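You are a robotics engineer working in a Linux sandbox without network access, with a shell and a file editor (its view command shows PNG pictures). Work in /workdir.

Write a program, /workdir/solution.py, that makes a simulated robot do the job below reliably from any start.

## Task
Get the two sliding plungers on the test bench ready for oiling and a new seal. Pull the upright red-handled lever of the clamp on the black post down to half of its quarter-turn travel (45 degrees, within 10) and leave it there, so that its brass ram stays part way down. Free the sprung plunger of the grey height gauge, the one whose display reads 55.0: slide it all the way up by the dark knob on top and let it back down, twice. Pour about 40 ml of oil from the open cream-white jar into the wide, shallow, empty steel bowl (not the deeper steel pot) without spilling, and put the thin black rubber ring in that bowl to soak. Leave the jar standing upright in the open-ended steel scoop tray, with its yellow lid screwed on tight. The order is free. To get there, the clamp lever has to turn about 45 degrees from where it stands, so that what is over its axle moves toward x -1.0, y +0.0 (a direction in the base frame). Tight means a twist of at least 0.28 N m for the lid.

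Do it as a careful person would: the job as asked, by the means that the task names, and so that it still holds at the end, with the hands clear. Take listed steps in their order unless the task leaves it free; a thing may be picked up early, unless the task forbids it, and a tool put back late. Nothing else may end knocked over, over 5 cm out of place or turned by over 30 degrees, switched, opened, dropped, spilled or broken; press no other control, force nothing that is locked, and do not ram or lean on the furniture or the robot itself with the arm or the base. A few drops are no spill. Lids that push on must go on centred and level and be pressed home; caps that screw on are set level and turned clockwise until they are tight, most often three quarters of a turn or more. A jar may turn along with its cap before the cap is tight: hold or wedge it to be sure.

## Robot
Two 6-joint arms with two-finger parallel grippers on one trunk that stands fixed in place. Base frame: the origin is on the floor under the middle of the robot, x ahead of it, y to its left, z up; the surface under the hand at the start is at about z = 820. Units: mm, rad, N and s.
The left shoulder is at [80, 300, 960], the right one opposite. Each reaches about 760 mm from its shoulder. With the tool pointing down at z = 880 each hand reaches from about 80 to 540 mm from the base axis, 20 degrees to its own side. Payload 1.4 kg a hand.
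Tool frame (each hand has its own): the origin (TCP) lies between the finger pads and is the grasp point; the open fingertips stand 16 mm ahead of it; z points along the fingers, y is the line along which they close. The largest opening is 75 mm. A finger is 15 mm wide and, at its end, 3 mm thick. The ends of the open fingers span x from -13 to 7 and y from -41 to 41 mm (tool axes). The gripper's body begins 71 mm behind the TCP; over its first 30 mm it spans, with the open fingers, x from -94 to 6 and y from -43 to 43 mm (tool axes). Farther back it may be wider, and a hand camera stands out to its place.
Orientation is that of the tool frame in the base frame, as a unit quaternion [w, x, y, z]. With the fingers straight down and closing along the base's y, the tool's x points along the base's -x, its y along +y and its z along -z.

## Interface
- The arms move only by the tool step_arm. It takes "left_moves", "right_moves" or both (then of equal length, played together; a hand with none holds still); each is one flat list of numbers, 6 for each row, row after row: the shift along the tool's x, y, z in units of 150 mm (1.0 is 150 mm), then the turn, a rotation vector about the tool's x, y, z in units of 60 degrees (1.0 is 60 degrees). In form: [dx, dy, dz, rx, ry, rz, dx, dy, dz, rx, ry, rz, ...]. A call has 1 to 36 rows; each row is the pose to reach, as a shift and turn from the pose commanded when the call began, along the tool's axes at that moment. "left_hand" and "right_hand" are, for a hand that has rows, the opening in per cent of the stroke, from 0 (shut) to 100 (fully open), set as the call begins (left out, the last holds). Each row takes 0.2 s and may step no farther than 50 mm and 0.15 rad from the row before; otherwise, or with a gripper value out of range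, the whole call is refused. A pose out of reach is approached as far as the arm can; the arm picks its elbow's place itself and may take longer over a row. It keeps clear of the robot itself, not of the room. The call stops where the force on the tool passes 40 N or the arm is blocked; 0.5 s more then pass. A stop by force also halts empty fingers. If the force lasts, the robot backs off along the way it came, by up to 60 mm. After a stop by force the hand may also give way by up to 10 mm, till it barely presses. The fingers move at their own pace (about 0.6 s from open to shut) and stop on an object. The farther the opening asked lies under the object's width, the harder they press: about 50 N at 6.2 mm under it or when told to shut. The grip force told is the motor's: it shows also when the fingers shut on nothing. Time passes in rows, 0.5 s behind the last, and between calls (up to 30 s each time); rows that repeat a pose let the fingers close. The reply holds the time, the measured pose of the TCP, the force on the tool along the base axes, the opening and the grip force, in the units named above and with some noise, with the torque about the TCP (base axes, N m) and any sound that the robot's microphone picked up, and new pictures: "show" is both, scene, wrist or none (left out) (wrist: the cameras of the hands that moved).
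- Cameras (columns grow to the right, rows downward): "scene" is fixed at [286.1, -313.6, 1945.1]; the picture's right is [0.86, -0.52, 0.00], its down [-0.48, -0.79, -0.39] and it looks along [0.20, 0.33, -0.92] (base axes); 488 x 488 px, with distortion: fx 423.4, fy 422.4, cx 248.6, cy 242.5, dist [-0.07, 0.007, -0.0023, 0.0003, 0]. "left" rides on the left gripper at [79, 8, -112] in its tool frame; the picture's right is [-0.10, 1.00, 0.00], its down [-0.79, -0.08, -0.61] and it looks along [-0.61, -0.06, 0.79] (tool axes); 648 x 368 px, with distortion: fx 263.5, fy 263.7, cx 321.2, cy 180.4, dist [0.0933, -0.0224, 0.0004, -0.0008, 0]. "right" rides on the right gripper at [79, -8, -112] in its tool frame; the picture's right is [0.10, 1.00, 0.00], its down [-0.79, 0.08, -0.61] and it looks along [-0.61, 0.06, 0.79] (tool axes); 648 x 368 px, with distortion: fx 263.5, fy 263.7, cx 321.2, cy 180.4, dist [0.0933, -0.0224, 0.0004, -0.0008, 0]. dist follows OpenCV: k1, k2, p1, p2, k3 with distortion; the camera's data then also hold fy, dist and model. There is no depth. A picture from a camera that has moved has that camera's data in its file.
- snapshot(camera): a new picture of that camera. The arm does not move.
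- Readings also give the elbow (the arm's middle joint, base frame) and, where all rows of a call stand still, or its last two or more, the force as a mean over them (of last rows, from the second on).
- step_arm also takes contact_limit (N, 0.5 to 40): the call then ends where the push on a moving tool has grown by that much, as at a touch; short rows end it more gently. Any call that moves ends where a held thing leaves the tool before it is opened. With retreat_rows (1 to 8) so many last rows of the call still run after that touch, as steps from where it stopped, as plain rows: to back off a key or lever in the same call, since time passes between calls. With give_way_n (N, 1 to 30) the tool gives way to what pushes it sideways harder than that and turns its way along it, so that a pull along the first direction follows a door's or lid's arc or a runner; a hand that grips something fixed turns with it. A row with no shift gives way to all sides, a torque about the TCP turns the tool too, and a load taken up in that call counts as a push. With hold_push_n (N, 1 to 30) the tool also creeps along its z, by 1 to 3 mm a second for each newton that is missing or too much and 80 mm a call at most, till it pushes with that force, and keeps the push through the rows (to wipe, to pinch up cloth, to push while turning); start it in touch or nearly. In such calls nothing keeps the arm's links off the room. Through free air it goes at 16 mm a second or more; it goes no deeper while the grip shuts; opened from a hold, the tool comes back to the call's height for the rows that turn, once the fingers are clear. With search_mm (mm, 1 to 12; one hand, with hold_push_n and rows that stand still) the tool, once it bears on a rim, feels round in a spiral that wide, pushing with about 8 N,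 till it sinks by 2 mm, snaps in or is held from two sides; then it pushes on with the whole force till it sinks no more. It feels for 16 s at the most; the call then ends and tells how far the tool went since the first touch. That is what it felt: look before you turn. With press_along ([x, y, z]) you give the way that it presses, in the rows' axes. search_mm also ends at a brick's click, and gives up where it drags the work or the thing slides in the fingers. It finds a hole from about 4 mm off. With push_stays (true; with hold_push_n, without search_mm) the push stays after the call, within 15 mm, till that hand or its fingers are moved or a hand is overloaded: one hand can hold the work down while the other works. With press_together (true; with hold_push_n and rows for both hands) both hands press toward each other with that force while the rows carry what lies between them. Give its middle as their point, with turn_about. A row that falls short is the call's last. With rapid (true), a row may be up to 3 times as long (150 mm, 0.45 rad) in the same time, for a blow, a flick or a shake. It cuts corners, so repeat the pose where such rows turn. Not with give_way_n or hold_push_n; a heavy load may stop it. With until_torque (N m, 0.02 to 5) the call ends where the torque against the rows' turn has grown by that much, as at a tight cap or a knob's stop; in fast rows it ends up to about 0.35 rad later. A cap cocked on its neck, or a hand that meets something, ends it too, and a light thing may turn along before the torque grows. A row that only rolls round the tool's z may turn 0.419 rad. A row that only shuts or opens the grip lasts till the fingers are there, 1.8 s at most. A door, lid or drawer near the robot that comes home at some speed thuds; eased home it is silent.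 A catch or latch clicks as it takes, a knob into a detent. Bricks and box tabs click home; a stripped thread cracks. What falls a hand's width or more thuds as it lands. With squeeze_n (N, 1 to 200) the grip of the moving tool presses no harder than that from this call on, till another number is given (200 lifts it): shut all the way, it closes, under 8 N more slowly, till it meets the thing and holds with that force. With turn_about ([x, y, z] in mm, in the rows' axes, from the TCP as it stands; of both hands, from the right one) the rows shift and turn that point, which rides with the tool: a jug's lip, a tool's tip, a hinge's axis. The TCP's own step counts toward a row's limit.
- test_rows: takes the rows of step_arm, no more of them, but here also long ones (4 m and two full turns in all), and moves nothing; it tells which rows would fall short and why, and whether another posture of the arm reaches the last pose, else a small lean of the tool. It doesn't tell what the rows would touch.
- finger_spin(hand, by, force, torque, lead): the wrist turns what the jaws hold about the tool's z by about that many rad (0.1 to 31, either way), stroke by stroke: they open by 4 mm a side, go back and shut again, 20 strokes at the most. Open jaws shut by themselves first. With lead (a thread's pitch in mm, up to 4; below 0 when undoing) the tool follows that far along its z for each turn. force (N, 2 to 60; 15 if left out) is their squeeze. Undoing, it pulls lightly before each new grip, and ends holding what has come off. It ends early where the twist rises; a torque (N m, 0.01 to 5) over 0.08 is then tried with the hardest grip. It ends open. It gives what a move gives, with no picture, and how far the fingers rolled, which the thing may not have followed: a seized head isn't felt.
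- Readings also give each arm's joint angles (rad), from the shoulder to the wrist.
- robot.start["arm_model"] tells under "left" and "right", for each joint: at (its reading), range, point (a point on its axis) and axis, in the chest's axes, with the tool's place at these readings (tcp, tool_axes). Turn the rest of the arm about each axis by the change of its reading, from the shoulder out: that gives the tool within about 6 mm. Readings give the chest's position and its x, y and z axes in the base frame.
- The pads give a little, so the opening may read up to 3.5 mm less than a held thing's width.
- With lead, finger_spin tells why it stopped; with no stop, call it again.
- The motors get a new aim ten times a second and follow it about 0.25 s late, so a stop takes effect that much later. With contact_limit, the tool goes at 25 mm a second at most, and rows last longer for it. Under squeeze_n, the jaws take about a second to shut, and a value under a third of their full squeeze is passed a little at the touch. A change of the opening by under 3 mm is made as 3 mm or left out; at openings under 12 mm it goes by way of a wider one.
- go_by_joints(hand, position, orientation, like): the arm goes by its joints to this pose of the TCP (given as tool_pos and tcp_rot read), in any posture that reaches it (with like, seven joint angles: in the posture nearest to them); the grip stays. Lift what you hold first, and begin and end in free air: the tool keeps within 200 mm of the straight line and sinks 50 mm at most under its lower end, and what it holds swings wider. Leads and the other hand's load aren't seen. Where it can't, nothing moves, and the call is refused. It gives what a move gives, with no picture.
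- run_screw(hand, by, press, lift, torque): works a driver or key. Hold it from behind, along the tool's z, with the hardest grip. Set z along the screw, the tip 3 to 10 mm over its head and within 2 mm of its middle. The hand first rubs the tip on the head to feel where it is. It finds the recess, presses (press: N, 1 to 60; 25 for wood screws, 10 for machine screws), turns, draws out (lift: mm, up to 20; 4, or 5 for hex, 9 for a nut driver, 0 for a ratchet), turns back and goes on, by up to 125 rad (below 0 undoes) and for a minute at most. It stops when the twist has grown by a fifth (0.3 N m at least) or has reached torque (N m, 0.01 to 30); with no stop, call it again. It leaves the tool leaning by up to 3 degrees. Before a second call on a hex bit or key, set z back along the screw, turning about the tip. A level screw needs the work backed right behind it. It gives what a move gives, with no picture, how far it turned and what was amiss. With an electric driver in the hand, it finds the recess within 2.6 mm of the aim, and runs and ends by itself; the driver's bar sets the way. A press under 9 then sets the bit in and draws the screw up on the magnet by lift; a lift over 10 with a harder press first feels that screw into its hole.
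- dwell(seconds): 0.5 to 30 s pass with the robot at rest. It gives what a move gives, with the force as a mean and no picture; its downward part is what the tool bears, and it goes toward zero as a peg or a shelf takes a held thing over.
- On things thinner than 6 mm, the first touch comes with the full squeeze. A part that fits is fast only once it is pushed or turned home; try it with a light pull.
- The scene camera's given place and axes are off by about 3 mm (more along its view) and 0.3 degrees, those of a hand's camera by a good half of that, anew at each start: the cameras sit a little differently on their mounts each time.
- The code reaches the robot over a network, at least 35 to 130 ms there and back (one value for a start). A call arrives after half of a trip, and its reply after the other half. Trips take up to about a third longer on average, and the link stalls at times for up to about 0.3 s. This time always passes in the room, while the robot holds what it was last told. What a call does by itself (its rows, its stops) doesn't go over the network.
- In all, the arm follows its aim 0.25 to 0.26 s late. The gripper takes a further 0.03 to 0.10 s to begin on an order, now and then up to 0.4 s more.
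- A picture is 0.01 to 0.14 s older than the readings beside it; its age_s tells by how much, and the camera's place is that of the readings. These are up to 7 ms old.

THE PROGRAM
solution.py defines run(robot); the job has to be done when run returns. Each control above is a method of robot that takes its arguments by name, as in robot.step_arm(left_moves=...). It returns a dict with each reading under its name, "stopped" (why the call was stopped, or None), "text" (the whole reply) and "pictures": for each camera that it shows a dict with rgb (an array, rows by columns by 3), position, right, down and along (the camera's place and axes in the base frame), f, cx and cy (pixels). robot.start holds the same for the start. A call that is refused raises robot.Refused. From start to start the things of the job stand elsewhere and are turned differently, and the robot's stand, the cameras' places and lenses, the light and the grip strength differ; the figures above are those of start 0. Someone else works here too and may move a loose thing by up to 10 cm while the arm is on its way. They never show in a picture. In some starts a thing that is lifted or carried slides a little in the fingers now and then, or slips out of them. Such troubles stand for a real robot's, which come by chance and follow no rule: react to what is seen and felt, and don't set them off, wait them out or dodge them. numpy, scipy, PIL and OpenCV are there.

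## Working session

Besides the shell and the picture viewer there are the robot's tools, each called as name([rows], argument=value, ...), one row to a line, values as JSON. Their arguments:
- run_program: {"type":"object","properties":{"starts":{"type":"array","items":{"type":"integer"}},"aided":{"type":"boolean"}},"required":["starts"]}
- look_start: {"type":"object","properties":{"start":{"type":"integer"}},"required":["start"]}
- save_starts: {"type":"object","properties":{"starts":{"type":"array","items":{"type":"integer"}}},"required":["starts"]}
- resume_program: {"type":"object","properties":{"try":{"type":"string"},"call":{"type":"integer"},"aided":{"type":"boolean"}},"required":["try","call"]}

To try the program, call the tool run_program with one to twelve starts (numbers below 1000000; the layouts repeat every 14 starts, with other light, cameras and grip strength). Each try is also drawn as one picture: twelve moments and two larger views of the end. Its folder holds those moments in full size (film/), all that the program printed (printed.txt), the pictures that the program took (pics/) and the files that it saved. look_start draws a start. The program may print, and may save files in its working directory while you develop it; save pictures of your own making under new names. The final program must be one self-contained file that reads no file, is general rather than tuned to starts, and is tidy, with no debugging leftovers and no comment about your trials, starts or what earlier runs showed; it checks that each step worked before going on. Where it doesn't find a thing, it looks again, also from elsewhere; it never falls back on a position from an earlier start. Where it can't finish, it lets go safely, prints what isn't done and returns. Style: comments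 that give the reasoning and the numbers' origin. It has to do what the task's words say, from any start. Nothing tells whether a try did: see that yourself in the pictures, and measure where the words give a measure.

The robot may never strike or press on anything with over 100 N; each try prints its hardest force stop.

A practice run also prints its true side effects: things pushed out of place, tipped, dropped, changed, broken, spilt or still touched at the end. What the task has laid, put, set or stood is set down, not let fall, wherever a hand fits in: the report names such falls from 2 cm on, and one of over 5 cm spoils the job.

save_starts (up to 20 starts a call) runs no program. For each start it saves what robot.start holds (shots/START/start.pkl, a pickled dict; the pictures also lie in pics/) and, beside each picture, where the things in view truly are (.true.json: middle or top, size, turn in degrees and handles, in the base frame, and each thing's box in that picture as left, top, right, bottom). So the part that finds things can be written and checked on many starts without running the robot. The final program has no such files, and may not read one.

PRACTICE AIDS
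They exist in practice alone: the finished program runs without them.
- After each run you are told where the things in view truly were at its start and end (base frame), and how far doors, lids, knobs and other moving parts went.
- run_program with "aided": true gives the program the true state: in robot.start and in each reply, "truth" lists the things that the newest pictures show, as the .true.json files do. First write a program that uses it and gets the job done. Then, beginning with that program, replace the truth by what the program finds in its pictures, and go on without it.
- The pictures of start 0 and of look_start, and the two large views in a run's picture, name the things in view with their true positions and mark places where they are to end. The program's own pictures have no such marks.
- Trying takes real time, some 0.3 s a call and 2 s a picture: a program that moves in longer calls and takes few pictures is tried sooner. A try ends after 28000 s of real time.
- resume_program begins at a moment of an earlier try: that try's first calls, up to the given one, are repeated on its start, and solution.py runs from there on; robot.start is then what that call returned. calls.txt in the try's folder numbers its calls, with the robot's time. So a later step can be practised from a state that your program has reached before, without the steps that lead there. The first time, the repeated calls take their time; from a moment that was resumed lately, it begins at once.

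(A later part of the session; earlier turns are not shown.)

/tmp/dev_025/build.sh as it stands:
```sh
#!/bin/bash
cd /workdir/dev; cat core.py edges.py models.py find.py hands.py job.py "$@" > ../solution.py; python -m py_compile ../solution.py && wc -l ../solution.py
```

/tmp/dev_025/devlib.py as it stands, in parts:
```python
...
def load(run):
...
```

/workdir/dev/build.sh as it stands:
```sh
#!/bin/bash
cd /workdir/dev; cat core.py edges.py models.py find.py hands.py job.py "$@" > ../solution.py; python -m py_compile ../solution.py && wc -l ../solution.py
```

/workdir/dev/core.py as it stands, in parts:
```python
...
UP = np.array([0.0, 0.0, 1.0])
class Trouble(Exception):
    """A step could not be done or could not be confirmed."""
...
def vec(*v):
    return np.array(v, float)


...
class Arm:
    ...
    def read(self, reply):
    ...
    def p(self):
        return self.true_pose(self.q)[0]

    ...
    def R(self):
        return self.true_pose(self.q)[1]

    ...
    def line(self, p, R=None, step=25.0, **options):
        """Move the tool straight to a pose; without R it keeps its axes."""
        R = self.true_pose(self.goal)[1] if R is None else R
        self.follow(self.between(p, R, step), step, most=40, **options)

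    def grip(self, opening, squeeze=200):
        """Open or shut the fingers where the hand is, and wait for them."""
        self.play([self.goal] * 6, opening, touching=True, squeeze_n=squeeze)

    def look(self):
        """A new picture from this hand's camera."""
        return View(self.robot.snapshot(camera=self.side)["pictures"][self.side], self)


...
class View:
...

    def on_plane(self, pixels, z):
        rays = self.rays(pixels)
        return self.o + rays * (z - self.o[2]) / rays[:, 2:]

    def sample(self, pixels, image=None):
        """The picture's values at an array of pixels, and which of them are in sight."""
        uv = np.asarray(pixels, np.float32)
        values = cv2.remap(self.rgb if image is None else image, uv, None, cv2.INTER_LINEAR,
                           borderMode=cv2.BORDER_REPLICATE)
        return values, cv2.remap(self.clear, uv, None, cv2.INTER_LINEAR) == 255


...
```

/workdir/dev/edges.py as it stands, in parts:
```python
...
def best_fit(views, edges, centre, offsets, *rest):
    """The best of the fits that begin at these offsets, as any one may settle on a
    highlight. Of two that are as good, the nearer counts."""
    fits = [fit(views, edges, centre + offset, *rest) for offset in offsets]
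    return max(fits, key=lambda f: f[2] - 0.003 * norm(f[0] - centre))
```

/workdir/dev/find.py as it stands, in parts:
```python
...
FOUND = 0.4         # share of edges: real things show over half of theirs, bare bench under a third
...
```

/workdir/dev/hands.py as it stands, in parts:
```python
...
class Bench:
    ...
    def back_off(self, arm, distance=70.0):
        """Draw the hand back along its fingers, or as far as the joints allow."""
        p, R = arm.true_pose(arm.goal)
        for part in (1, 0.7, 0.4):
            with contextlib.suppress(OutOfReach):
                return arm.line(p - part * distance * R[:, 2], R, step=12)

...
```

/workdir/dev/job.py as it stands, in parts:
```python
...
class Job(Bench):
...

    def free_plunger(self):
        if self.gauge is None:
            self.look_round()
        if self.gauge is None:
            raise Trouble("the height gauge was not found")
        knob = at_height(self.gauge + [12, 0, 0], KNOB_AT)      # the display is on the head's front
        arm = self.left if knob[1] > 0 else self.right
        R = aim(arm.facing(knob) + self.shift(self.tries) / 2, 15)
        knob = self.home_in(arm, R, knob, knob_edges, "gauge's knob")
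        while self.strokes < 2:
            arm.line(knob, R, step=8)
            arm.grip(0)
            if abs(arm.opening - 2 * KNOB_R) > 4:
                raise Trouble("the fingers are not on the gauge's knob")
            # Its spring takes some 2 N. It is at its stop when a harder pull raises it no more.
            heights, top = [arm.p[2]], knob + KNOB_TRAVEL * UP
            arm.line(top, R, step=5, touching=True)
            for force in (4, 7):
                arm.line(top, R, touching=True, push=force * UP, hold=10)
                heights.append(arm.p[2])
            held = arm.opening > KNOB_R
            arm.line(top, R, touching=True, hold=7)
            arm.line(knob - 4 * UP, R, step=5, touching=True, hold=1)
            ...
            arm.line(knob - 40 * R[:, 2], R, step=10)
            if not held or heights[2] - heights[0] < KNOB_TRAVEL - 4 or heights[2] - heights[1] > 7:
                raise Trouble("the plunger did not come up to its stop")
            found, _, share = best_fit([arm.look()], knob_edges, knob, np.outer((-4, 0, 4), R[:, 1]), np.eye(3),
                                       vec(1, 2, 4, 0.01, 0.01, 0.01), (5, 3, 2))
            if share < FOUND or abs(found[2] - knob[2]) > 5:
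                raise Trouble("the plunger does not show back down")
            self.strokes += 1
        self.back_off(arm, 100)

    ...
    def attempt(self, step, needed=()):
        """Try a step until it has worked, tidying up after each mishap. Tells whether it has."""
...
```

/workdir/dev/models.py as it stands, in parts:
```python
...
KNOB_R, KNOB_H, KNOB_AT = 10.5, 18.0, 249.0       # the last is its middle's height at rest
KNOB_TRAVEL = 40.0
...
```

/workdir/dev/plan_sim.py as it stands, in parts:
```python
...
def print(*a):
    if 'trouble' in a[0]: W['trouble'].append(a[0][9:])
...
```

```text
truly, at the start (base frame, mm): clamp lever middle [688.0, -258.0, 1068.0], turned to 0.0 degrees (shut 0.0, open 90.0); gauge lifting knob middle [670.0, 60.0, 1030.0], slid to -0.0 (shut 0.0, open 40.0); rubber o-ring middle [300.0, -41.0, 822.0], turned -124.0 degrees; weigh bowl top [419.0, -183.0, 824.0], turned 42.0 degrees; assembly oil jar middle [495.0, 9.0, 864.0], turned 90.0 degrees; weighing bowl middle [419.0, -183.0, 848.0], turned 42.0 degrees; steel scoop tray top [426.0, 193.0, 822.0], turned 95.0 degrees; steel scoop tray middle [423.0, 168.0, 855.0], turned 95.0 degrees; dust cap middle [628.0, 384.0, 889.0], turned -180.0 degrees; capped sample valve middle [628.0, 384.0, 862.0], turned -180.0 degrees; dust cap middle [628.0, 432.0, 889.0], turned -180.0 degrees; capped sample valve middle [628.0, 432.0, 862.0], turned -180.0 degrees; water pot middle [650.0, -380.0, 865.0], turned 180.0 degrees; tally button middle [650.0, 192.0, 880.0], slid to -0.0 (shut 0.0, open 4.0); lid middle [390.0, 30.0, 827.0], turned -180.0 degrees; sample valve middle [672.0, 288.0, 862.0], turned -180.0 degrees
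truly, at the end (base frame, mm): clamp lever middle [642.0, -258.0, 1049.0], turned to 44.8 degrees (shut 0.0, open 90.0); gauge lifting knob middle [670.0, 60.0, 1030.0], slid to -0.0 (shut 0.0, open 40.0); weigh bowl top [419.0, -183.0, 824.0], turned 42.0 degrees; assembly oil jar middle [426.0, 192.0, 866.0], turned -62.0 degrees; weighing bowl middle [419.0, -183.0, 848.0], turned 42.0 degrees; lid middle [426.0, 192.0, 906.0], turned 158.0 degrees; steel scoop tray middle [423.0, 168.0, 855.0], turned 95.0 degrees; dust cap middle [628.0, 432.0, 889.0], turned -180.0 degrees; dust cap middle [628.0, 384.0, 889.0], turned -180.0 degrees; dust cap middle [628.0, 336.0, 889.0], turned -180.0 degrees; capped sample valve middle [628.0, 432.0, 862.0], turned -180.0 degrees; capped sample valve middle [628.0, 384.0, 862.0], turned -180.0 degrees; capped sample valve middle [628.0, 336.0, 862.0], turned -180.0 degrees; sponge middle [630.0, -495.0, 836.0]; water pot middle [650.0, -380.0, 865.0], turned 180.0 degrees; pass tray middle [625.0, 550.0, 840.0], turned -180.0 degrees
truly, parts that move: clamp lever turns from 0 (shut) to 90 (open) degrees: 0 at the start, 0 to 44.8 on the way, 44.8 at the end; gauge lifting knob slides from 0 (shut) to 40 (open) mm: -0 at the start, -0 to 40 on the way, -0 at the end; tally button slides from 0 (shut) to 4 (open) mm: -0 at the start, -0 to -0 on the way, -0 at the end; clamp ram slides from 0 (shut) to 33 (open) mm: 0 at the start, 0 to 16.4 on the way, 16.4 at the end; tally zero button slides from 0 (shut) to 4 (open) mm: -0 at the start, -0 to -0 on the way, -0 at the end; sprung seal head slides from 0 (shut) to 5 (open) mm: -0 at the start, -0 to -0 on the way, -0 at the end; tester power switch turns from 0 (shut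) to 60 (open) degrees: 0 at the start, 0 to 0 on the way, 0 at the end; test button slides from 0 (shut) to 4 (open) mm: -0 at the start, -0 to -0 on the way, -0 at the end
poured 37 ml of 103
trouble: the plunger did not come up to its stop
the lever stands at 43 degrees
all done

start 80: the program ran to its end; ended at 446 s after 294 calls; force stops 0; side effects: none; picture: runs/028_start80/film.png
truly, at the start (base frame, mm): clamp lever middle [638.0, -258.0, 1068.0], turned to 0.0 degrees (shut 0.0, open 90.0); gauge lifting knob middle [620.0, 60.0, 1030.0], slid to -0.0 (shut 0.0, open 40.0); rubber o-ring middle [350.0, -151.0, 822.0], turned 2.0 degrees; weigh bowl top [453.0, -181.0, 824.0], turned 95.0 degrees; assembly oil jar middle [448.0, 10.0, 864.0], turned 35.0 degrees; weighing bowl middle [453.0, -181.0, 848.0], turned 95.0 degrees; steel scoop tray top [416.0, 228.0, 822.0], turned -144.0 degrees; steel scoop tray middle [438.0, 238.0, 855.0], turned -144.0 degrees; capped sample valve middle [578.0, 336.0, 862.0], turned -180.0 degrees; water pot middle [600.0, -380.0, 865.0], turned 180.0 degrees; dust cap middle [578.0, 432.0, 889.0], turned -180.0 degrees; sample valve middle [622.0, 288.0, 862.0], turned -180.0 degrees; tally button middle [600.0, 192.0, 880.0], slid to -0.0 (shut 0.0, open 4.0); sample valve middle [622.0, 336.0, 862.0], turned -180.0 degrees; tally zero button middle [600.0, 165.0, 880.0], slid to -0.0 (shut 0.0, open 4.0); sample valve middle [622.0, 384.0, 862.0], turned -180.0 degrees
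truly, at the end (base frame, mm): clamp lever middle [593.0, -258.0, 1050.0], turned to 43.9 degrees (shut 0.0, open 90.0); gauge lifting knob middle [620.0, 60.0, 1030.0], slid to -0.0 (shut 0.0, open 40.0); weigh bowl top [453.0, -181.0, 824.0], turned 95.0 degrees; assembly oil jar middle [417.0, 229.0, 866.0], turned -132.0 degrees; weighing bowl middle [453.0, -181.0, 848.0], turned 95.0 degrees; lid middle [417.0, 229.0, 906.0], turned 169.0 degrees; steel scoop tray middle [438.0, 238.0, 855.0], turned -144.0 degrees; capped sample valve middle [578.0, 432.0, 862.0], turned -180.0 degrees; capped sample valve middle [578.0, 384.0, 862.0], turned -180.0 degrees; capped sample valve middle [578.0, 336.0, 862.0], turned -180.0 degrees; sponge middle [580.0, -495.0, 836.0]; water pot middle [600.0, -380.0, 865.0], turned 180.0 degrees; pass tray middle [575.0, 550.0, 840.0], turned -180.0 degrees; passed valve middle [582.0, 529.0, 831.0], turned -91.0 degrees; sample valve middle [622.0, 432.0, 862.0], turned -180.0 degrees; sample valve middle [622.0, 384.0, 862.0], turned -180.0 degrees
truly, parts that move: clamp lever turns from 0 (shut) to 90 (open) degrees: 0 at the start, 0 to 43.9 on the way, 43.9 at the end; gauge lifting knob slides from 0 (shut) to 40 (open) mm: -0 at the start, -0 to 40 on the way, -0 at the end; tally button slides from 0 (shut) to 4 (open) mm: -0 at the start, -0 to -0 on the way, -0 at the end; tally zero button slides from 0 (shut) to 4 (open) mm: -0 at the start, -0 to -0 on the way, -0 at the end; clamp ram slides from 0 (shut) to 33 (open) mm: 0 at the start, 0 to 16.1 on the way, 16.1 at the end; sprung seal head slides from 0 (shut) to 5 (open) mm: -0 at the start, -0 to -0 on the way, -0 at the end; test button slides from 0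 (shut) to 4 (open) mm: -0 at the start, -0 to -0 on the way, -0 at the end; tester power switch turns from 0 (shut) to 60 (open) degrees: 0 at the start, 0 to 0 on the way, 0 at the end
poured 37 ml of 120
trouble: stopped in row 11 (left hand): the arm was blocked (hand on something outside)
the lever stands at 45 degrees
all done
```

```bash
cd /workdir/runs; for s in 69 72 80; do echo == $s; sed -n '/free_plunger/,/pull_lever/p' 028_start$s/out.txt | grep -v "fit v\|home_in\|check_pl" | cut -c1-100 | head -42; done
```

```text
== 69
[229 t335.1] free_plunger
    231 l n1 p=[ 542.8  116.9 1104.3] e=[-0.3  1.2 -0.9] F=[ 3.  1. -3.] o=60.5
    233 l n3 p=[ 595.    93.4 1090.1] e=[-0.4 -1.   2.5] F=[-8.  4. -3.] o=60.5
    235 l n3 p=[ 642.8   77.6 1079. ] e=[0.7 1.  2.3] F=[-10.   4.  -4.] o=60.5
    237 l n6 p=[ 679.4   61.1 1067.3] e=[-0.9 -0.9  0.8] F=[-13.   4.  -4.] o=60.5
    238 l n6 p=[ 680.8   63.7 1067.7] e=[1.4 2.7 0.4] F=[-2.  1. -0.] o=19.4
    239 l n8 p=[ 681.6   64.1 1095.3] e=[  1.4   2.2 -11.4] F=[-10.   4.  -6.] o=19.4
    240 l n11 p=[ 681.8   64.1 1101.2] e=[ 1.5  2.1 -5.4] F=[-1. -1. -1.] o=19.4
    ['heard: thud']
    241 l n11 p=[ 681.4   63.9 1111.4] e=[1.1 1.9 4.8] F=[ 4. -2. -4.] o=19.4
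    242 l n8 p=[ 681.7   64.1 1096.7] e=[ 1.4  2.2 -9.9] F=[-10.   4.  -6.] o=19.4
    243 l n10 p=[ 681.1   63.7 1068. ] e=[0.9 1.8 5.4] F=[-0. -0.  2.] o=19.4
    244 l n6 p=[ 681.2   64.3 1061.8] e=[ 0.8  2.1 -0.1] F=[ 6. -2.  2.] o=59.5
    245 l n5 p=[ 645.1   75.7 1072.3] e=[ 1.  -0.  -4.6] F=[ 6. -2.  1.] o=59.5
>>> trouble: the plunger did not come up to its stop
    246 l n6 p=[ 644.    75.8 1072.3] e=[-1.1  0.1  0. ] F=[ 4. -1.  1.] o=75.1
    247 l n6 p=[ 581.6   98.4 1092.9] e=[-0.3 -0.8  1.8] F=[ 4. -2.  2.] o=75.1
[248 t369.9] free_plunger
    250 l n1 p=[ 536.1   86.3 1107.3] e=[ 0.4 -1.   2.1] F=[ 1.  0. -3.] o=59.8
    252 l n3 p=[ 592.1   78.1 1088.8] e=[-0.5 -0.3  1.1] F=[-5.  2. -4.] o=59.8
    254 l n3 p=[ 640.3   73.6 1078.9] e=[-0.5  1.5  1.7] F=[-11.   4.  -4.] o=59.8
    256 l n5 p=[ 675.3   67.3 1065.3] e=[ 0.5 -0.7 -0.5] F=[-6.  2. -1.] o=59.8
    257 l n6 p=[ 675.5   68.1 1065.4] e=[0.2 0.8 0.1] F=[-7.  3. -0.] o=20.1
    258 l n9 p=[ 676.1   68.8 1098. ] e=[ 1.3  0.7 -7.8] F=[-10.   4.  -7.] o=20.1
    ['heard: thud']
    259 l n11 p=[ 676.4   68.7 1107.8] e=[1.6 0.6 1.9] F=[-1.  1. -5.] o=20.1
    260 l n11 p=[ 676.4   69.3 1108.9] e=[1.6 1.2 3. ] F=[-6.  2. -9.] o=20.1
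    261 l n8 p=[ 675.8   67.4 1100. ] e=[ 1.  -0.6 -5.9] F=[ 1. -0.  2.] o=20.1
    262 l n10 p=[ 675.3   67.7 1066. ] e=[ 0.5 -0.3  4.2] F=[ 7. -4.  4.] o=20.1
    263 l n6 p=[ 675.4   68.7 1062.9] e=[0.7 1.1 1.5] F=[ 6. -3.  2.] o=60.2
    264 l n5 p=[ 637.9   73.5 1073.2] e=[ 1.3 -0.2 -2.9] F=[ 7. -3.  2.] o=60.2
    266 l n5 p=[ 674.4   69.2 1070.5] e=[-0.4  1.2  4.7] F=[ 1. -0.  1.] o=60.2
    267 l n6 p=[ 674.4   68.9 1070.3] e=[ 0.  -0.3 -0.2] F=[-4.  1.  0.] o=20.4
    268 l n8 p=[ 674.    66.1 1095.7] e=[ -0.9  -2.  -10.1] F=[-8.  4. -4.] o=20.4
    269 l n11 p=[ 674.2   66.3 1105.5] e=[-0.6 -1.7 -0.4] F=[ 7. -3.  1.] o=20.4
    ['heard: thud']
    270 l n11 p=[ 674.3   67.1 1114. ] e=[-0.5 -0.9  8.1] F=[ 6. -2. -4.] o=20.4
    271 l n8 p=[ 674.2   65.9 1100.8] e=[-0.7 -2.1 -5.1] F=[2. 0. 2.] o=20.4
    272 l n10 p=[ 673.5   66.1 1070.4] e=[-1.3 -1.9  8.6] F=[ 6. -3.  4.] o=20.4
    273 l n6 p=[ 673.    68.1 1064.2] e=[-2.1 -0.5  2.9] F=[-1.  1. -1.] o=60.2
    274 l n5 p=[ 636.3   73.3 1071.4] e=[-0.3 -0.3 -4.7] F=[10. -4.  3.] o=60.2
>>> trouble: the plunger did not come up to its stop
== 72
[325 t491.8] free_plunger
    327 l n1 p=[ 544.7  119.1 1105.6] e=[ 1.9 -0.7  0.4] F=[-7.  1. -3.] o=60.5
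    329 l n3 p=[ 599.1  102.6 1091.5] e=[1.  2.  3.8] F=[-8.  2. -3.] o=60.5
    331 l n3 p=[ 644.1   82.3 1075.4] e=[ 0.3 -1.2 -1.2] F=[-6.  2. -2.] o=60.5
    333 l n5 p=[ 677.8   72.9 1066.8] e=[0.5 2.5 0.4] F=[-9.  2. -3.] o=60.5
    334 l n6 p=[ 676.7   70.1 1067.1] e=[-1.1 -2.8  0.3] F=[-6.  2. -0.] o=19.8
    335 l n8 p=[ 676.4   66.9 1097.9] e=[-0.9 -3.5 -8.7] F=[-9.  4. -6.] o=19.8
    336 l n11 p=[ 676.9   67.2 1102.4] e=[-0.4 -3.3 -4.1] F=[10. -4.  4.] o=19.8
    ['heard: thud']
    337 l n11 p=[ 677.    67.5 1111.2] e=[-0.3 -2.9  4.6] F=[-6.  3. -9.] o=19.8
    338 l n8 p=[ 676.9   67.3 1102.6] e=[-0.4 -3.1 -4. ] F=[ 3. -1.  1.] o=19.8
    339 l n10 p=[ 675.8   66.7 1067.8] e=[-1.5 -3.7  5.4] F=[ 7. -2.  3.] o=19.5
    340 l n6 p=[ 675.7   68.1 1064.4] e=[-1.8 -2.8  2.1] F=[ 4. -1.  1.] o=59.5
    341 l n5 p=[ 639.7   81.8 1072.1] e=[-1.4 -2.2 -4.7] F=[ 8. -4.  1.] o=59.5
>>> trouble: the plunger did not come up to its stop
    342 l n6 p=[ 639.8   82.  1072.2] e=[0.1 0.2 0.1] F=[ 5. -2.  1.] o=74.5
    343 l n6 p=[ 577.   105.8 1093.6] e=[0.4 0.4 2.4] F=[ 5. -2.  2.] o=74.5
[344 t528.0] free_plunger
    346 l n1 p=[ 535.1   92.3 1102.8] e=[-0.5  0.9 -2.4] F=[-1.  2. -5.] o=59.5
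    348 l n3 p=[ 595.1   81.  1092.6] e=[ 3.3 -1.4  5. ] F=[-7.  3. -2.] o=59.5
    350 l n2 p=[ 627.7   78.  1076.7] e=[-1.1  0.7 -0.4] F=[-8.  4. -3.] o=59.5
    352 l n7 p=[ 679.4   73.1 1068.2] e=[0.9 0.3 1.6] F=[-8.  4. -4.] o=59.5
    353 l n6 p=[ 679.5   71.8 1068. ] e=[ 0.1 -1.3 -0.2] F=[-7.  3. -0.] o=19.2
    354 l n8 p=[ 680.    71.7 1098.2] e=[ 1.5 -1.1 -8.6] F=[-6.  2. -5.] o=19.2
    ['heard: thud']
    355 l n11 p=[ 680.2   71.3 1108.1] e=[ 1.7 -1.5  1.3] F=[ 3. -2. -1.] o=19.2
    356 l n11 p=[ 680.    71.2 1112.1] e=[ 1.5 -1.6  5.3] F=[-10.   5. -13.] o=19.2
    357 l n8 p=[ 680.3   71.4 1102.4] e=[ 1.8 -1.4 -4.3] F=[ 4. -3.  2.] o=19.2
    358 l n10 p=[ 679.5   71.1 1068.8] e=[ 1.  -1.7  6.1] F=[ 7. -4.  4.] o=19.2
    359 l n6 p=[ 678.1   72.8 1061.2] e=[-0.5 -0.5 -1.5] F=[ 6. -3.  1.] o=60.2
    360 l n5 p=[ 640.1   78.4 1071.7] e=[-0.1  0.2 -5.3] F=[ 5. -2.  0.] o=60.2
    362 l n5 p=[ 678.7   73.7 1072.2] e=[0.2 0.9 5.5] F=[ 2. -2.  2.] o=60.2
    363 l n6 p=[ 678.5   71.7 1071.9] e=[-0.2 -2.  -0.3] F=[-6.  3. -0.] o=19.5
    364 l n7 p=[ 678.    69.  1097.9] e=[-0.6 -3.8 -8.9] F=[-7.  4. -5.] o=19.5
    365 l n11 p=[ 678.4   68.8 1106.4] e=[-0.1 -3.9 -0.3] F=[-2.  2. -4.] o=19.5
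    ['heard: thud']
    366 l n11 p=[ 678.3   69.6 1116.6] e=[-0.2 -3.2  9.8] F=[11. -5. -0.] o=19.5
    367 l n8 p=[ 678.5   69.  1104.7] e=[-0.  -3.8 -2.1] F=[-1.  1. -0.] o=19.5
    368 l n10 p=[ 677.7   69.4 1072.5] e=[-0.8 -3.4  9.9] F=[ 7. -3.  5.] o=19.5
    369 l n6 p=[ 677.    70.6 1068.3] e=[-1.7 -2.6  5.7] F=[ 2. -1.  1.] o=59.5
    370 l n5 p=[ 639.9   78.3 1072.1] e=[-0.3  0.1 -4.9] F=[ 9. -4.  2.] o=59.5
>>> trouble: the plunger did not come up to its stop
== 80
[231 t334.5] free_plunger
    233 l n1 p=[ 493.8  117.8 1105.8] e=[-1.   0.4  0.6] F=[ 3. -2.  0.] o=60.0
    235 l n3 p=[ 547.4   96.4 1088.7] e=[ 0.4 -0.1 -1. ] F=[-8.  4. -4.] o=60.0
    237 l n2 p=[ 587.6   80.  1083.5] e=[0.  0.2 2.7] F=[-8.  2. -4.] o=60.0
    239 l n6 p=[ 624.4   63.6 1070.6] e=[-0.4 -0.4  0. ] F=[-8.  4. -2.] o=60.0
    240 l n6 p=[ 624.2   61.7 1071. ] e=[-0.2 -1.9  0.4] F=[-3.  1. -0.] o=19.5
    241 l n9 p=[ 625.1   62.8 1104.5] e=[ 0.3 -1.2 -6.1] F=[-6.  0. -4.] o=19.5
    ['heard: thud']
    242 l n11 p=[ 625.3   62.6 1111.9] e=[ 0.5 -1.4  1.3] F=[-3. -0. -4.] o=19.5
    243 l n11 p=[ 625.2   62.8 1114.1] e=[ 0.4 -1.2  3.5] F=[-2. -1. -8.] o=19.5
    244 l n8 p=[ 625.5   62.6 1106.6] e=[ 0.6 -1.4 -4. ] F=[ 2. -2.  2.] o=19.5
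    245 l n10 p=[ 625.    62.7 1070.2] e=[ 0.2 -1.4  3.6] F=[-1. -0.  3.] o=19.5
    246 l n6 p=[ 625.5   62.9 1067.7] e=[ 0.7 -1.2  1.1] F=[ 0. -1.  2.] o=59.5
    247 l n5 p=[ 589.5   78.9 1079.4] e=[ 0.3 -0.1 -1.5] F=[ 6. -2.  2.] o=59.5
    249 l n5 p=[ 624.4   63.5 1071.6] e=[-0.4 -0.5  1.1] F=[-6.  3. -2.] o=59.5
    250 l n6 p=[ 623.8   61.2 1071.5] e=[-0.6 -2.3 -0.1] F=[-4.  2. -0.] o=19.5
    251 l n8 p=[ 624.1   61.  1103.1] e=[-0.7 -3.1 -7.5] F=[-6.  3. -5.] o=19.5
    252 l n11 p=[ 624.8   61.7 1109.8] e=[-0.  -2.3 -0.8] F=[-0.  0. -4.] o=19.5
   STOP 253 stopped in row 11 (left hand): the arm was blocked (hand on something outside); the comm
    ['heard: thud']
    253 l n11 p=[ 624.3   61.5 1108.6] e=[-0.5 -2.6 -2. ] F=[ 1.  0. -2.] o=19.5
>>> trouble: stopped in row 11 (left hand): the arm was blocked (hand on something outside)
    254 l n6 p=[ 624.8   60.9 1109.4] e=[ 0.5 -0.5  0.8] F=[ 1. -0. -1.] o=34.6
    255 l n6 p=[ 561.9   88.3 1131.2] e=[-0.6  0.4  3.1] F=[ 8. -3.  4.] o=34.6
[256 t381.1] free_plunger
    258 l n1 p=[ 487.7   89.2 1108.6] e=[ 1.2 -0.   3.4] F=[ 4. -3.  1.] o=59.5
    260 l n3 p=[ 540.2   80.  1089.1] e=[-0.7 -0.4 -1.5] F=[-8.  3. -3.] o=59.5
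    262 l n2 p=[ 579.9   73.8 1082.9] e=[1.  0.1 2.8] F=[-8.  4. -3.] o=59.5
    264 l n6 p=[ 621.2   65.9 1070.8] e=[-0.1 -0.3  0.9] F=[-10.   5.  -3.] o=59.5
    265 l n6 p=[ 621.1   65.6 1070.8] e=[-0.1 -0.3  0.1] F=[-3.  1. -0.] o=20.0
    266 l n8 p=[ 621.5   65.8 1103. ] e=[ 0.2 -0.4 -6.9] F=[-7.  2. -5.] o=20.0
    267 l n11 p=[ 621.6   65.9 1111.9] e=[ 0.3 -0.2  2. ] F=[ 0.  1. -4.] o=20.0
    268 l n11 p=[ 621.8   66.2 1114.7] e=[0.5 0.  4.8] F=[ 4. -3. -5.] o=20.0
    269 l n8 p=[ 621.7   65.9 1108.2] e=[ 0.4 -0.3 -1.7] F=[ 4. -3.  2.] o=20.0
    270 l n10 p=[ 621.6   65.9 1070.5] e=[ 0.4 -0.3  4.7] F=[ 2. -2.  5.] o=20.0
    271 l n6 p=[ 621.1   66.1 1066.3] e=[-0.1  0.1  0.5] F=[-1.  0.  1.] o=60.0
    272 l n5 p=[ 582.4   73.9 1076.5] e=[-0.9  0.9 -3.6] F=[ 3. -2. -1.] o=60.0
    274 l n9 p=[ 487.9   90.1 1108. ] e=[ 0.4 -0.3  4.7] F=[ 5. -3.  2.] o=60.0
[275 t415.0] pull_lever
```

```bash
cd /workdir/runs; for s in 72 76; do echo == $s; sed -n '/take_ring/,/pour_oil/p' 028_start$s/out.txt | grep -v "fit v.* \(lid\|jar\|tray\)" | cut -c1-150 | head -24; done; grep -n "slid in" -B22 -A42 028_start76/out.txt | cut -c1-170
```

```text
== 72
[47 t66.2] take_ring
[47 t66.2] approach right ring  13.9
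    49 r n1 p=[ 277.2 -140.7  955.9] e=[-0.3 -0.5 -0.4] F=[-4. -2. -2.] o=75.0
  fit v21 ring [ 286.1 -147.3  819.4] d=[ 1.   4.5 -0.6] tilt=0.0 share=0.93 c=[288.0, -158.0, 822.0] t=0
    51 r n3 p=[ 278.8 -136.5  906.3] e=[ 0.3 -0.7  1. ] F=[ 1. -1.  2.] o=75.0
  fit v22 ring [ 284.8 -145.2  819.7] d=[-1.3  2.1 -0.3] tilt=0.0 share=0.94 c=[288.0, -158.0, 822.0] t=0
    53 r n6 p=[ 277.7 -136.5  904.8] e=[-1.1 -0.  -1.5] F=[ 0. -0.  1.] o=22.5
    54 r n8 p=[ 277.8 -133.3  848. ] e=[ 0.6  0.3 -1.7] F=[ 1. -1.  3.] o=22.5
    55 r n4 p=[ 277.  -133.2  836.6] e=[-0.2  0.4  6.9] F=[ 0. -2.  7.] o=22.5
[55 t97.2] shut_on right ring
    56 r n6 p=[ 276.6 -131.7  836.7] e=[-0.7  2.1  7. ] F=[0. 0. 6.] o=0.0
>>> trouble: the fingers shut to 0.0 mm, not on the ring
    57 r n6 p=[ 276.5 -131.7  837.2] e=[-0.8  2.1  7.5] F=[2. 1. 1.] o=35.0
    58 r n6 p=[ 277.4 -133.2  901.9] e=[0.1 0.6 2.2] F=[ 2.  1. -2.] o=35.0
[60 t107.7] check_places 
  fit v23 ring [ 284.8 -145.2  820. ] d=[-0.  0. -0.] tilt=0.0 share=0.00 c=[329.0, -71.0, 822.0] t=0
  fit v23 bowl [ 424.5 -163.8  820. ] d=[-2.5  0.2 -0. ] tilt=0.0 share=0.55 c=[425.0, -175.0, 848.0] t=0
[61 t107.7] look_round
  found [('ring', True, array([325., -58.])), ('lid', True, array([387.,  37.])), ('jar', True, array([500., -31.])), ('bowl', True, array([ 424., -16
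[96 t155.3] soak_ring
    98 r n6 p=[ 421.1 -161.5  956.6] e=[-0.1  0.4  0.1] F=[-4. -2. -2.] o=75.0
  fit v41 bowl [ 424.3 -162.9  817.2] d=[ 0.5  2.8 -2.8] tilt=0.0 share=0.79 c=[425.0, -175.0, 848.0] t=0
  fit v41 ring [ 390.1 -141.7  820. ] d=[ 0.8 -1.3  0. ] tilt=0.0 share=0.13 c=[329.0, -71.0, 822.0] t=0
  fit v41 ring [ 417.9 -203.4  819.9] d=[-3.9  0.8 -0.1] tilt=0.0 share=0.08 c=[329.0, -71.0, 822.0] t=0
== 76
[47 t61.3] take_ring
[47 t61.3] approach right ring  13.9
    49 r n1 p=[ 365.4 -107.   955.8] e=[ 0.1  1.6 -0. ] F=[-0.  1.  2.] o=74.9
  fit v21 ring [ 379.4 -106.5  820. ] d=[0.2 1.9 0. ] tilt=0.0 share=1.00 c=[380.0, -113.0, 822.0] t=0
    51 r n2 p=[ 366.1 -108.1  906.5] e=[ 0.6 -1.5  0.5] F=[3. 3. 2.] o=74.9
  fit v22 ring [ 379.  -106.1  820.2] d=[-0.3  0.4  0.2] tilt=0.0 share=0.83 c=[380.0, -113.0, 822.0] t=0
    53 r n6 p=[ 364.8 -108.5  904.5] e=[-1.3 -0.4 -2. ] F=[-1. -1.  1.] o=22.0
    54 r n8 p=[ 364.2 -107.3  849.4] e=[-1.1 -1.1 -0.8] F=[-2. -1.  0.] o=22.0
    55 r n4 p=[ 364.7 -106.1  837.4] e=[-0.5  0.1  7.1] F=[1. 1. 6.] o=22.0
[55 t93.4] shut_on right ring
    56 r n6 p=[ 365.4 -105.1  837.5] e=[0.1 1.3 7.3] F=[-2. -1.  5.] o=0.0
>>> trouble: the fingers shut to 0.0 mm, not on the ring
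    57 r n6 p=[ 364.9 -105.5  838. ] e=[-0.4  0.9  7.8] F=[-2. -2.  0.] o=35.0
    58 r n6 p=[ 365.5 -104.9  900.9] e=[0.1 1.5 0.6] F=[-0. -1. -4.] o=35.0
[60 t105.3] check_places 
  fit v23 ring [ 379.  -106.1  820. ] d=[0. 0. 0.] tilt=0.0 share=0.00 c=[351.0, -62.0, 822.0] t=0
  fit v23 bowl [ 396.5 -237.6  819.9] d=[-2.9  0.1 -0.1] tilt=0.0 share=0.76 c=[397.0, -243.0, 848.0] t=0
[61 t105.3] look_round
  found [('ring', True, array([350., -58.])), ('lid', True, array([389.,  34.])), ('jar', True, array([463., -54.])), ('bowl', True, array([ 400., -23
[96 t149.0] soak_ring
    98 r n6 p=[ 398.7 -237.3  958.6] e=[0.1 0.2 0.1] F=[-4. -1. -2.] o=74.9
  fit v41 bowl [ 398.3 -235.9  817.3] d=[-1.8  1.8 -2.7] tilt=0.0 share=0.78 c=[397.0, -243.0, 848.0] t=0
  fit v41 ring [ 384.6 -274.1  820. ] d=[-2.5  1.8 -0. ] tilt=0.0 share=0.09 c=[351.0, -62.0, 822.0] t=0
  fit v41 ring [ 409.1 -199.9  820. ] d=[-0.5 -1.5 -0. ] tilt=0.0 share=0.07 c=[351.0, -62.0, 822.0] t=0
86-    141 r n1 p=[316.7 -13.7 859.9] e=[-2.3 -2.5  0.9] F=[-1. -3. -4.] o=66.9
87-    142 r n6 p=[317.2 -12.9 859.8] e=[-1.9 -1.6  0.7] F=[-0. -0. -2.] o=74.9
88-    143 r n8 p=[309.8 -24.1 948.7] e=[ 1.2 -1.1  1. ] F=[-1. -0. -2.] o=74.9
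89-  fit v54 jar [317.8 -12.5 819.8] d=[ 1.4 -0.  -0.2] tilt=0.0 share=0.91 c=[316.0, -22.0, 864.0] t=0
90-[145 t218.2] approach right jar 
91-    147 r n1 p=[318.8 -11.  978. ] e=[0.9 1.4 0.1] F=[-2. -6. -0.] o=74.9
92-  fit v55 jar [316.6 -13.2 821.6] d=[-1.3 -0.7  1.6] tilt=0.0 share=0.86 c=[316.0, -22.0, 864.0] t=0
93-    149 r n2 p=[317.6 -12.1 928.4] e=[ 1.   1.  -1.2] F=[4. 2. 3.] o=74.9
94-  fit v56 jar [316.2 -13.1 821.1] d=[-0.3  0.1  1.1] tilt=0.0 share=0.87 c=[316.0, -22.0, 864.0] t=0
95-    151 r n3 p=[314.1 -11.4 899.1] e=[-2.1  1.5  1.9] F=[1. 0. 1.] o=74.9
96-  fit v57 jar [316.6 -13.  820.5] d=[0.4 0.  0.5] tilt=0.0 share=0.81 c=[316.0, -22.0, 864.0] t=0
97-    153 r n6 p=[318.8 -14.6 857.8] e=[ 2.1 -1.8 -0.7] F=[-0.  0.  1.] o=74.9
98-[153 t226.9] gauge_oil 
99-  OIL 34.375 98.2 [(34.125, 0.19), (34.625, 0.32), (34.375, 0.35)]
100-[153 t226.9] shut_on right jar
101-    154 r n6 p=[318.8 -14.6 857.4] e=[ 0.  -0.  -0.5] F=[2. 2. 2.] o=66.9
102-[154 t228.8] tip_out 37.6
103-[154 t228.8] carry right [ 431.  -232.3  929.4] 
104-    155 r n3 p=[337.8 -19.6 885.7] e=[-1.1 -0.2 -3.2] F=[-3. -4. -2.] o=66.9
105-  held v58 jar [337.1 -18.9 850.8] tilt=1.0 slid=2.7 [0.96 0.83 0.31 0.45 0.44 0.29] c=[336.0, -26.0, 892.0] t=1
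106-    157 r n7 p=[413.  -42.9 890.8] e=[1.8 0.5 1.5] F=[1. 1. 0.] o=65.7
107-  held v59 jar [414.8 -38.9 821.4] tilt=3.0 slid=34.7 [0.39 0.39 0.65 0.86 0.92 0.92] c=[412.0, -48.0, 865.0] t=3
108:>>> trouble: the jar has slid in the fingers
109-[158 t232.4] put_away right
110-  held v60 jar [414.8 -38.9 820.8] tilt=2.9 slid=0.6 [0.91 0.9  0.36 0.4  0.39 0.26] c=[412.0, -48.0, 865.0] t=3
111-[159 t232.4] set_down right [416. -50. 820.]
112-[159 t232.4] carry right [415.8 -50.8 890.1] 
113-    160 r n3 p=[414.3 -51.9 912.4] e=[-1.5 -1.3 -1.1] F=[-6. -5. -3.] o=65.7
114-  held v61 jar [413.9 -51.  842.7] tilt=0.4 slid=0.7 [0.86 0.86 0.42 0.43 0.4  0.39] c=[412.0, -57.0, 887.0] t=0
115-[161 t233.9] lower right [416.  -51.3 889.7] 
116-    162 r n2 p=[417.2 -50.2 904.3] e=[1.1 0.9 2.5] F=[8. 6. 0.] o=65.7
117-    163 r n7 p=[416.1 -50.7 888.9] e=[0.1 0.4 6.1] F=[6. 5. 4.] o=65.4
118-    164 r n1 p=[414.2 -52.3 889.9] e=[-1.8 -1.1  0.9] F=[-3. -2. -3.] o=65.4
119-    165 r n6 p=[415.  -51.7 891.8] e=[-0.8 -0.8  2.8] F=[ 1.  1. -1.] o=74.9
120-    166 r n6 p=[415.  -51.7 891.9] e=[-0.8 -0.8  2.9] F=[ 0.  1. -1.] o=74.9
121-    167 r n6 p=[411.  -52.4 961.5] e=[-0.9 -0.1  2.5] F=[-4. -5. -2.] o=74.9
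122-[168 t246.8] check_places 
123-  fit v62 lid [389.5  33.4 820. ] d=[ 0.4 -0.6 -0. ] tilt=0.0 share=0.94 
124-  fit v62 jar [411.  -54.4 819.9] d=[-2.7 -3.4 -0.1] tilt=0.0 share=0.91 c=[412.0, -58.0, 864.0] t=0
125-  fit v62 bowl [ 395.4 -237.4  819.9] d=[-3.  -1.6 -0.1] tilt=0.0 share=0.91 c=[397.0, -243.0, 848.0] t=0
126-  fit v62 tray [433.6 248.9 819.9] d=[-0.7 -2.  -0.1] tilt=0.0 share=0.66 
127-[169 t246.8] pour_oil
128-[169 t246.8] approach right jar 
129-    171 r n1 p=[414.5 -50.2 973.8] e=[ 0.7  0.7 -4.4] F=[-2. -2. -2.] o=74.9
130-  fit v63 jar [413.3 -52.1 821.1] d=[-0.4 -1.   1.1] tilt=0.0 share=0.86 c=[412.0, -58.0, 864.0] t=0
131-    173 r n2 p=[413.3 -52.  930.8] e=[-0.1 -0.1  1.6] F=[-1.  0.  1.] o=74.9
132-  fit v64 jar [413.  -52.  820.5] d=[-0.4  0.1  0.5] tilt=0.0 share=0.90 c=[412.0, -58.0, 864.0] t=0
133-    175 r n3 p=[412.7 -52.6 897.1] e=[-0.3 -0.7  0.5] F=[5. 4. 1.] o=74.9
134-  fit v65 jar [412.5 -51.4 819.8] d=[-0.4  0.6 -0.2] tilt=0.0 share=0.87 c=[412.0, -58.0, 864.0] t=0
135-    177 r n6 p=[412.3 -51.6 858.3] e=[-0.2 -0.3  0.5] F=[-2. -1.  1.] o=74.9
136-[177 t255.5] gauge_oil 
137-  OIL 34.125 97.4 [(34.125, 0.19), (34.125, 0.26), (34.125, 0.28)]
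138-[177 t255.5] shut_on right jar
139-    178 r n6 p=[412.2 -51.4 858.4] e=[-0.1  0.2  0.1] F=[-1. -1.  2.] o=65.0
140-[178 t257.4] tip_out 36.9
141-[178 t257.4] carry right [ 429.5 -229.6  931. ] 
142-    179 r n4 p=[427.9 -63.8 873.9] e=[-0.   0.1 -3.7] F=[-8. -5. -3.] o=65.0
143-  held v66 jar [428.1 -61.4 835.5] tilt=0.9 slid=2.3 [0.93 0.83 0.4  0.43 0.46 0.23] c=[427.0, -69.0, 879.0] t=1
144-    181 r n6 p=[ 473.5 -114.9  878.9] e=[-1.3 -0.3 -3.3] F=[-0. -0. -2.] o=65.0
145-  held v67 jar [ 477.9 -110.   839. ] tilt=6.1 slid=2.2 [0.92 0.92 0.37 0.4  0.41 0.21] c=[472.0, -120.0, 885.0] t=7
146-    183 r n8 p=[ 472.5 -170.7  940.4] e=[-1.  -0.7  2.8] F=[ 6.  3. -0.] o=65.0
147-  held v68 jar [ 482.7 -166.3  902.4] tilt=13.5 slid=1.1 [0.8  0.73 0.39 0.39 0.25 0.24] c=[471.0, -175.0, 947.0] t=14
148-    185 r n7 p=[ 428.5 -229.   940.4] e=[-1.1  0.5  0.5] F=[8. 2. 0.] o=65.0
149-  held v69 jar [ 443.  -224.4  902.5] tilt=18.7 slid=1.3 [0.86 0.67 0.32 0.34 0.28 0.19] c=[427.0, -234.0, 947.0] t=20
150-  held v70 jar [ 443.1 -224.8  902.2] tilt=18.6 slid=0.4 [0.85 0.68 0.41 0.32 0.27 0.19] c=[427.0, -234.0, 947.0] t=20
```

```bash
cd /workdir/dev; python - <<'E'
from devlib import *
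d=load('028_start80')
for c in d['calls']:
    if c[2].get('stopped'): print(c[2]['stopped'])
def sub(f,a,b):
    t=open(f).read(); assert t.count(a)==1,(f,a,t.count(a)); open(f,'w').write(t.replace(a,b))
t=open('job.py').read()
a=t.index("            # Its spring takes some 2 N."); b=t.index("        self.back_off(arm, 100)")
t=t[:a]+'''            raised = self.pull_up(arm, knob + KNOB_TRAVEL * UP, R)
            self.strokes += raised
            arm.line(knob - 4 * UP, R, step=5, touching=True, hold=1)
            arm.grip(60)
            arm.line(knob - 40 * R[:, 2], R, step=10)
            if not raised:
                raise Trouble("the plunger did not come up to its stop")
            found, _, share = best_fit([arm.look()], knob_edges, knob, np.outer((-4, 0, 4), R[:, 1]), np.eye(3),
                                       vec(1, 2, 4, 0.01, 0.01, 0.01), (5, 3, 2))
            if share < FOUND or abs(found[2] - knob[2]) > 5:
                raise Trouble("the plunger does not show back down")
'''+t[b:]
t=t.replace('''    def free_plunger(self):
''','''    def pull_up(self, arm, top, R):
        """Raise the knob, then pull harder bit by bit until it is at its stop, where the arm
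        flexes by 2 to 4 mm. Tells whether it has got there."""
        rest = arm.p[2]
        arm.line(top, R, step=5, touching=True)
        with contextlib.suppress(Trouble):      # the robot may itself report the stop as a block
            for newtons in range(2, 9):
                arm.line(top, R, touching=True, push=newtons * UP, hold=3)
                if arm.p[2] - rest > KNOB_TRAVEL + 2.5:
                    break
        raised = arm.p[2] - rest > KNOB_TRAVEL - 4 and arm.opening > KNOB_R
        arm.line(top, R, touching=True, hold=6)
        return bool(raised)

    def free_plunger(self):
''')
open('job.py','w').write(t)
t=open('core.py').read()
a=t.index("    def on_plane("); b=t.index("    def sample(")
open('core.py','w').write(t[:a]+t[b:])
E
grep -n "on_plane" *.py | head -3; grep -n "free_plunger\|pull_lever" ../runs/028_start72/out.txt | head -3; grep -n "free_plunger" ../runs/028_start{69,77,80}/out.txt | head -20
```

```text
stopped in row 11 (left hand): the arm was blocked (hand on something outside); the commanded pose is now the measured one
302:[325 t491.8] free_plunger
335:[344 t528.0] free_plunger
381:[373 t585.0] free_plunger
../runs/028_start69/out.txt:222:[229 t335.1] free_plunger
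../runs/028_start69/out.txt:255:[248 t369.9] free_plunger
../runs/028_start69/out.txt:301:[277 t426.7] free_plunger
../runs/028_start77/out.txt:230:[237 t351.1] free_plunger
../runs/028_start77/out.txt:263:[256 t386.4] free_plunger
../runs/028_start77/out.txt:309:[285 t442.9] free_plunger
../runs/028_start77/out.txt:342:[304 t478.9] free_plunger
../runs/028_start77/out.txt:375:[323 t515.5] free_plunger
../runs/028_start80/out.txt:224:[231 t334.5] free_plunger
../runs/028_start80/out.txt:267:[256 t381.1] free_plunger
```

```bash
cd /workdir/dev; cat > only_fix.py <<'E'

def _run(robot):
    job=Job(robot)
    for step in (job.free_plunger,job.clear_hands): job.attempt(step)
    print('strokes',job.strokes)
E
./build.sh spy.py only_fix.py
```

```text
1798 ../solution.py
```

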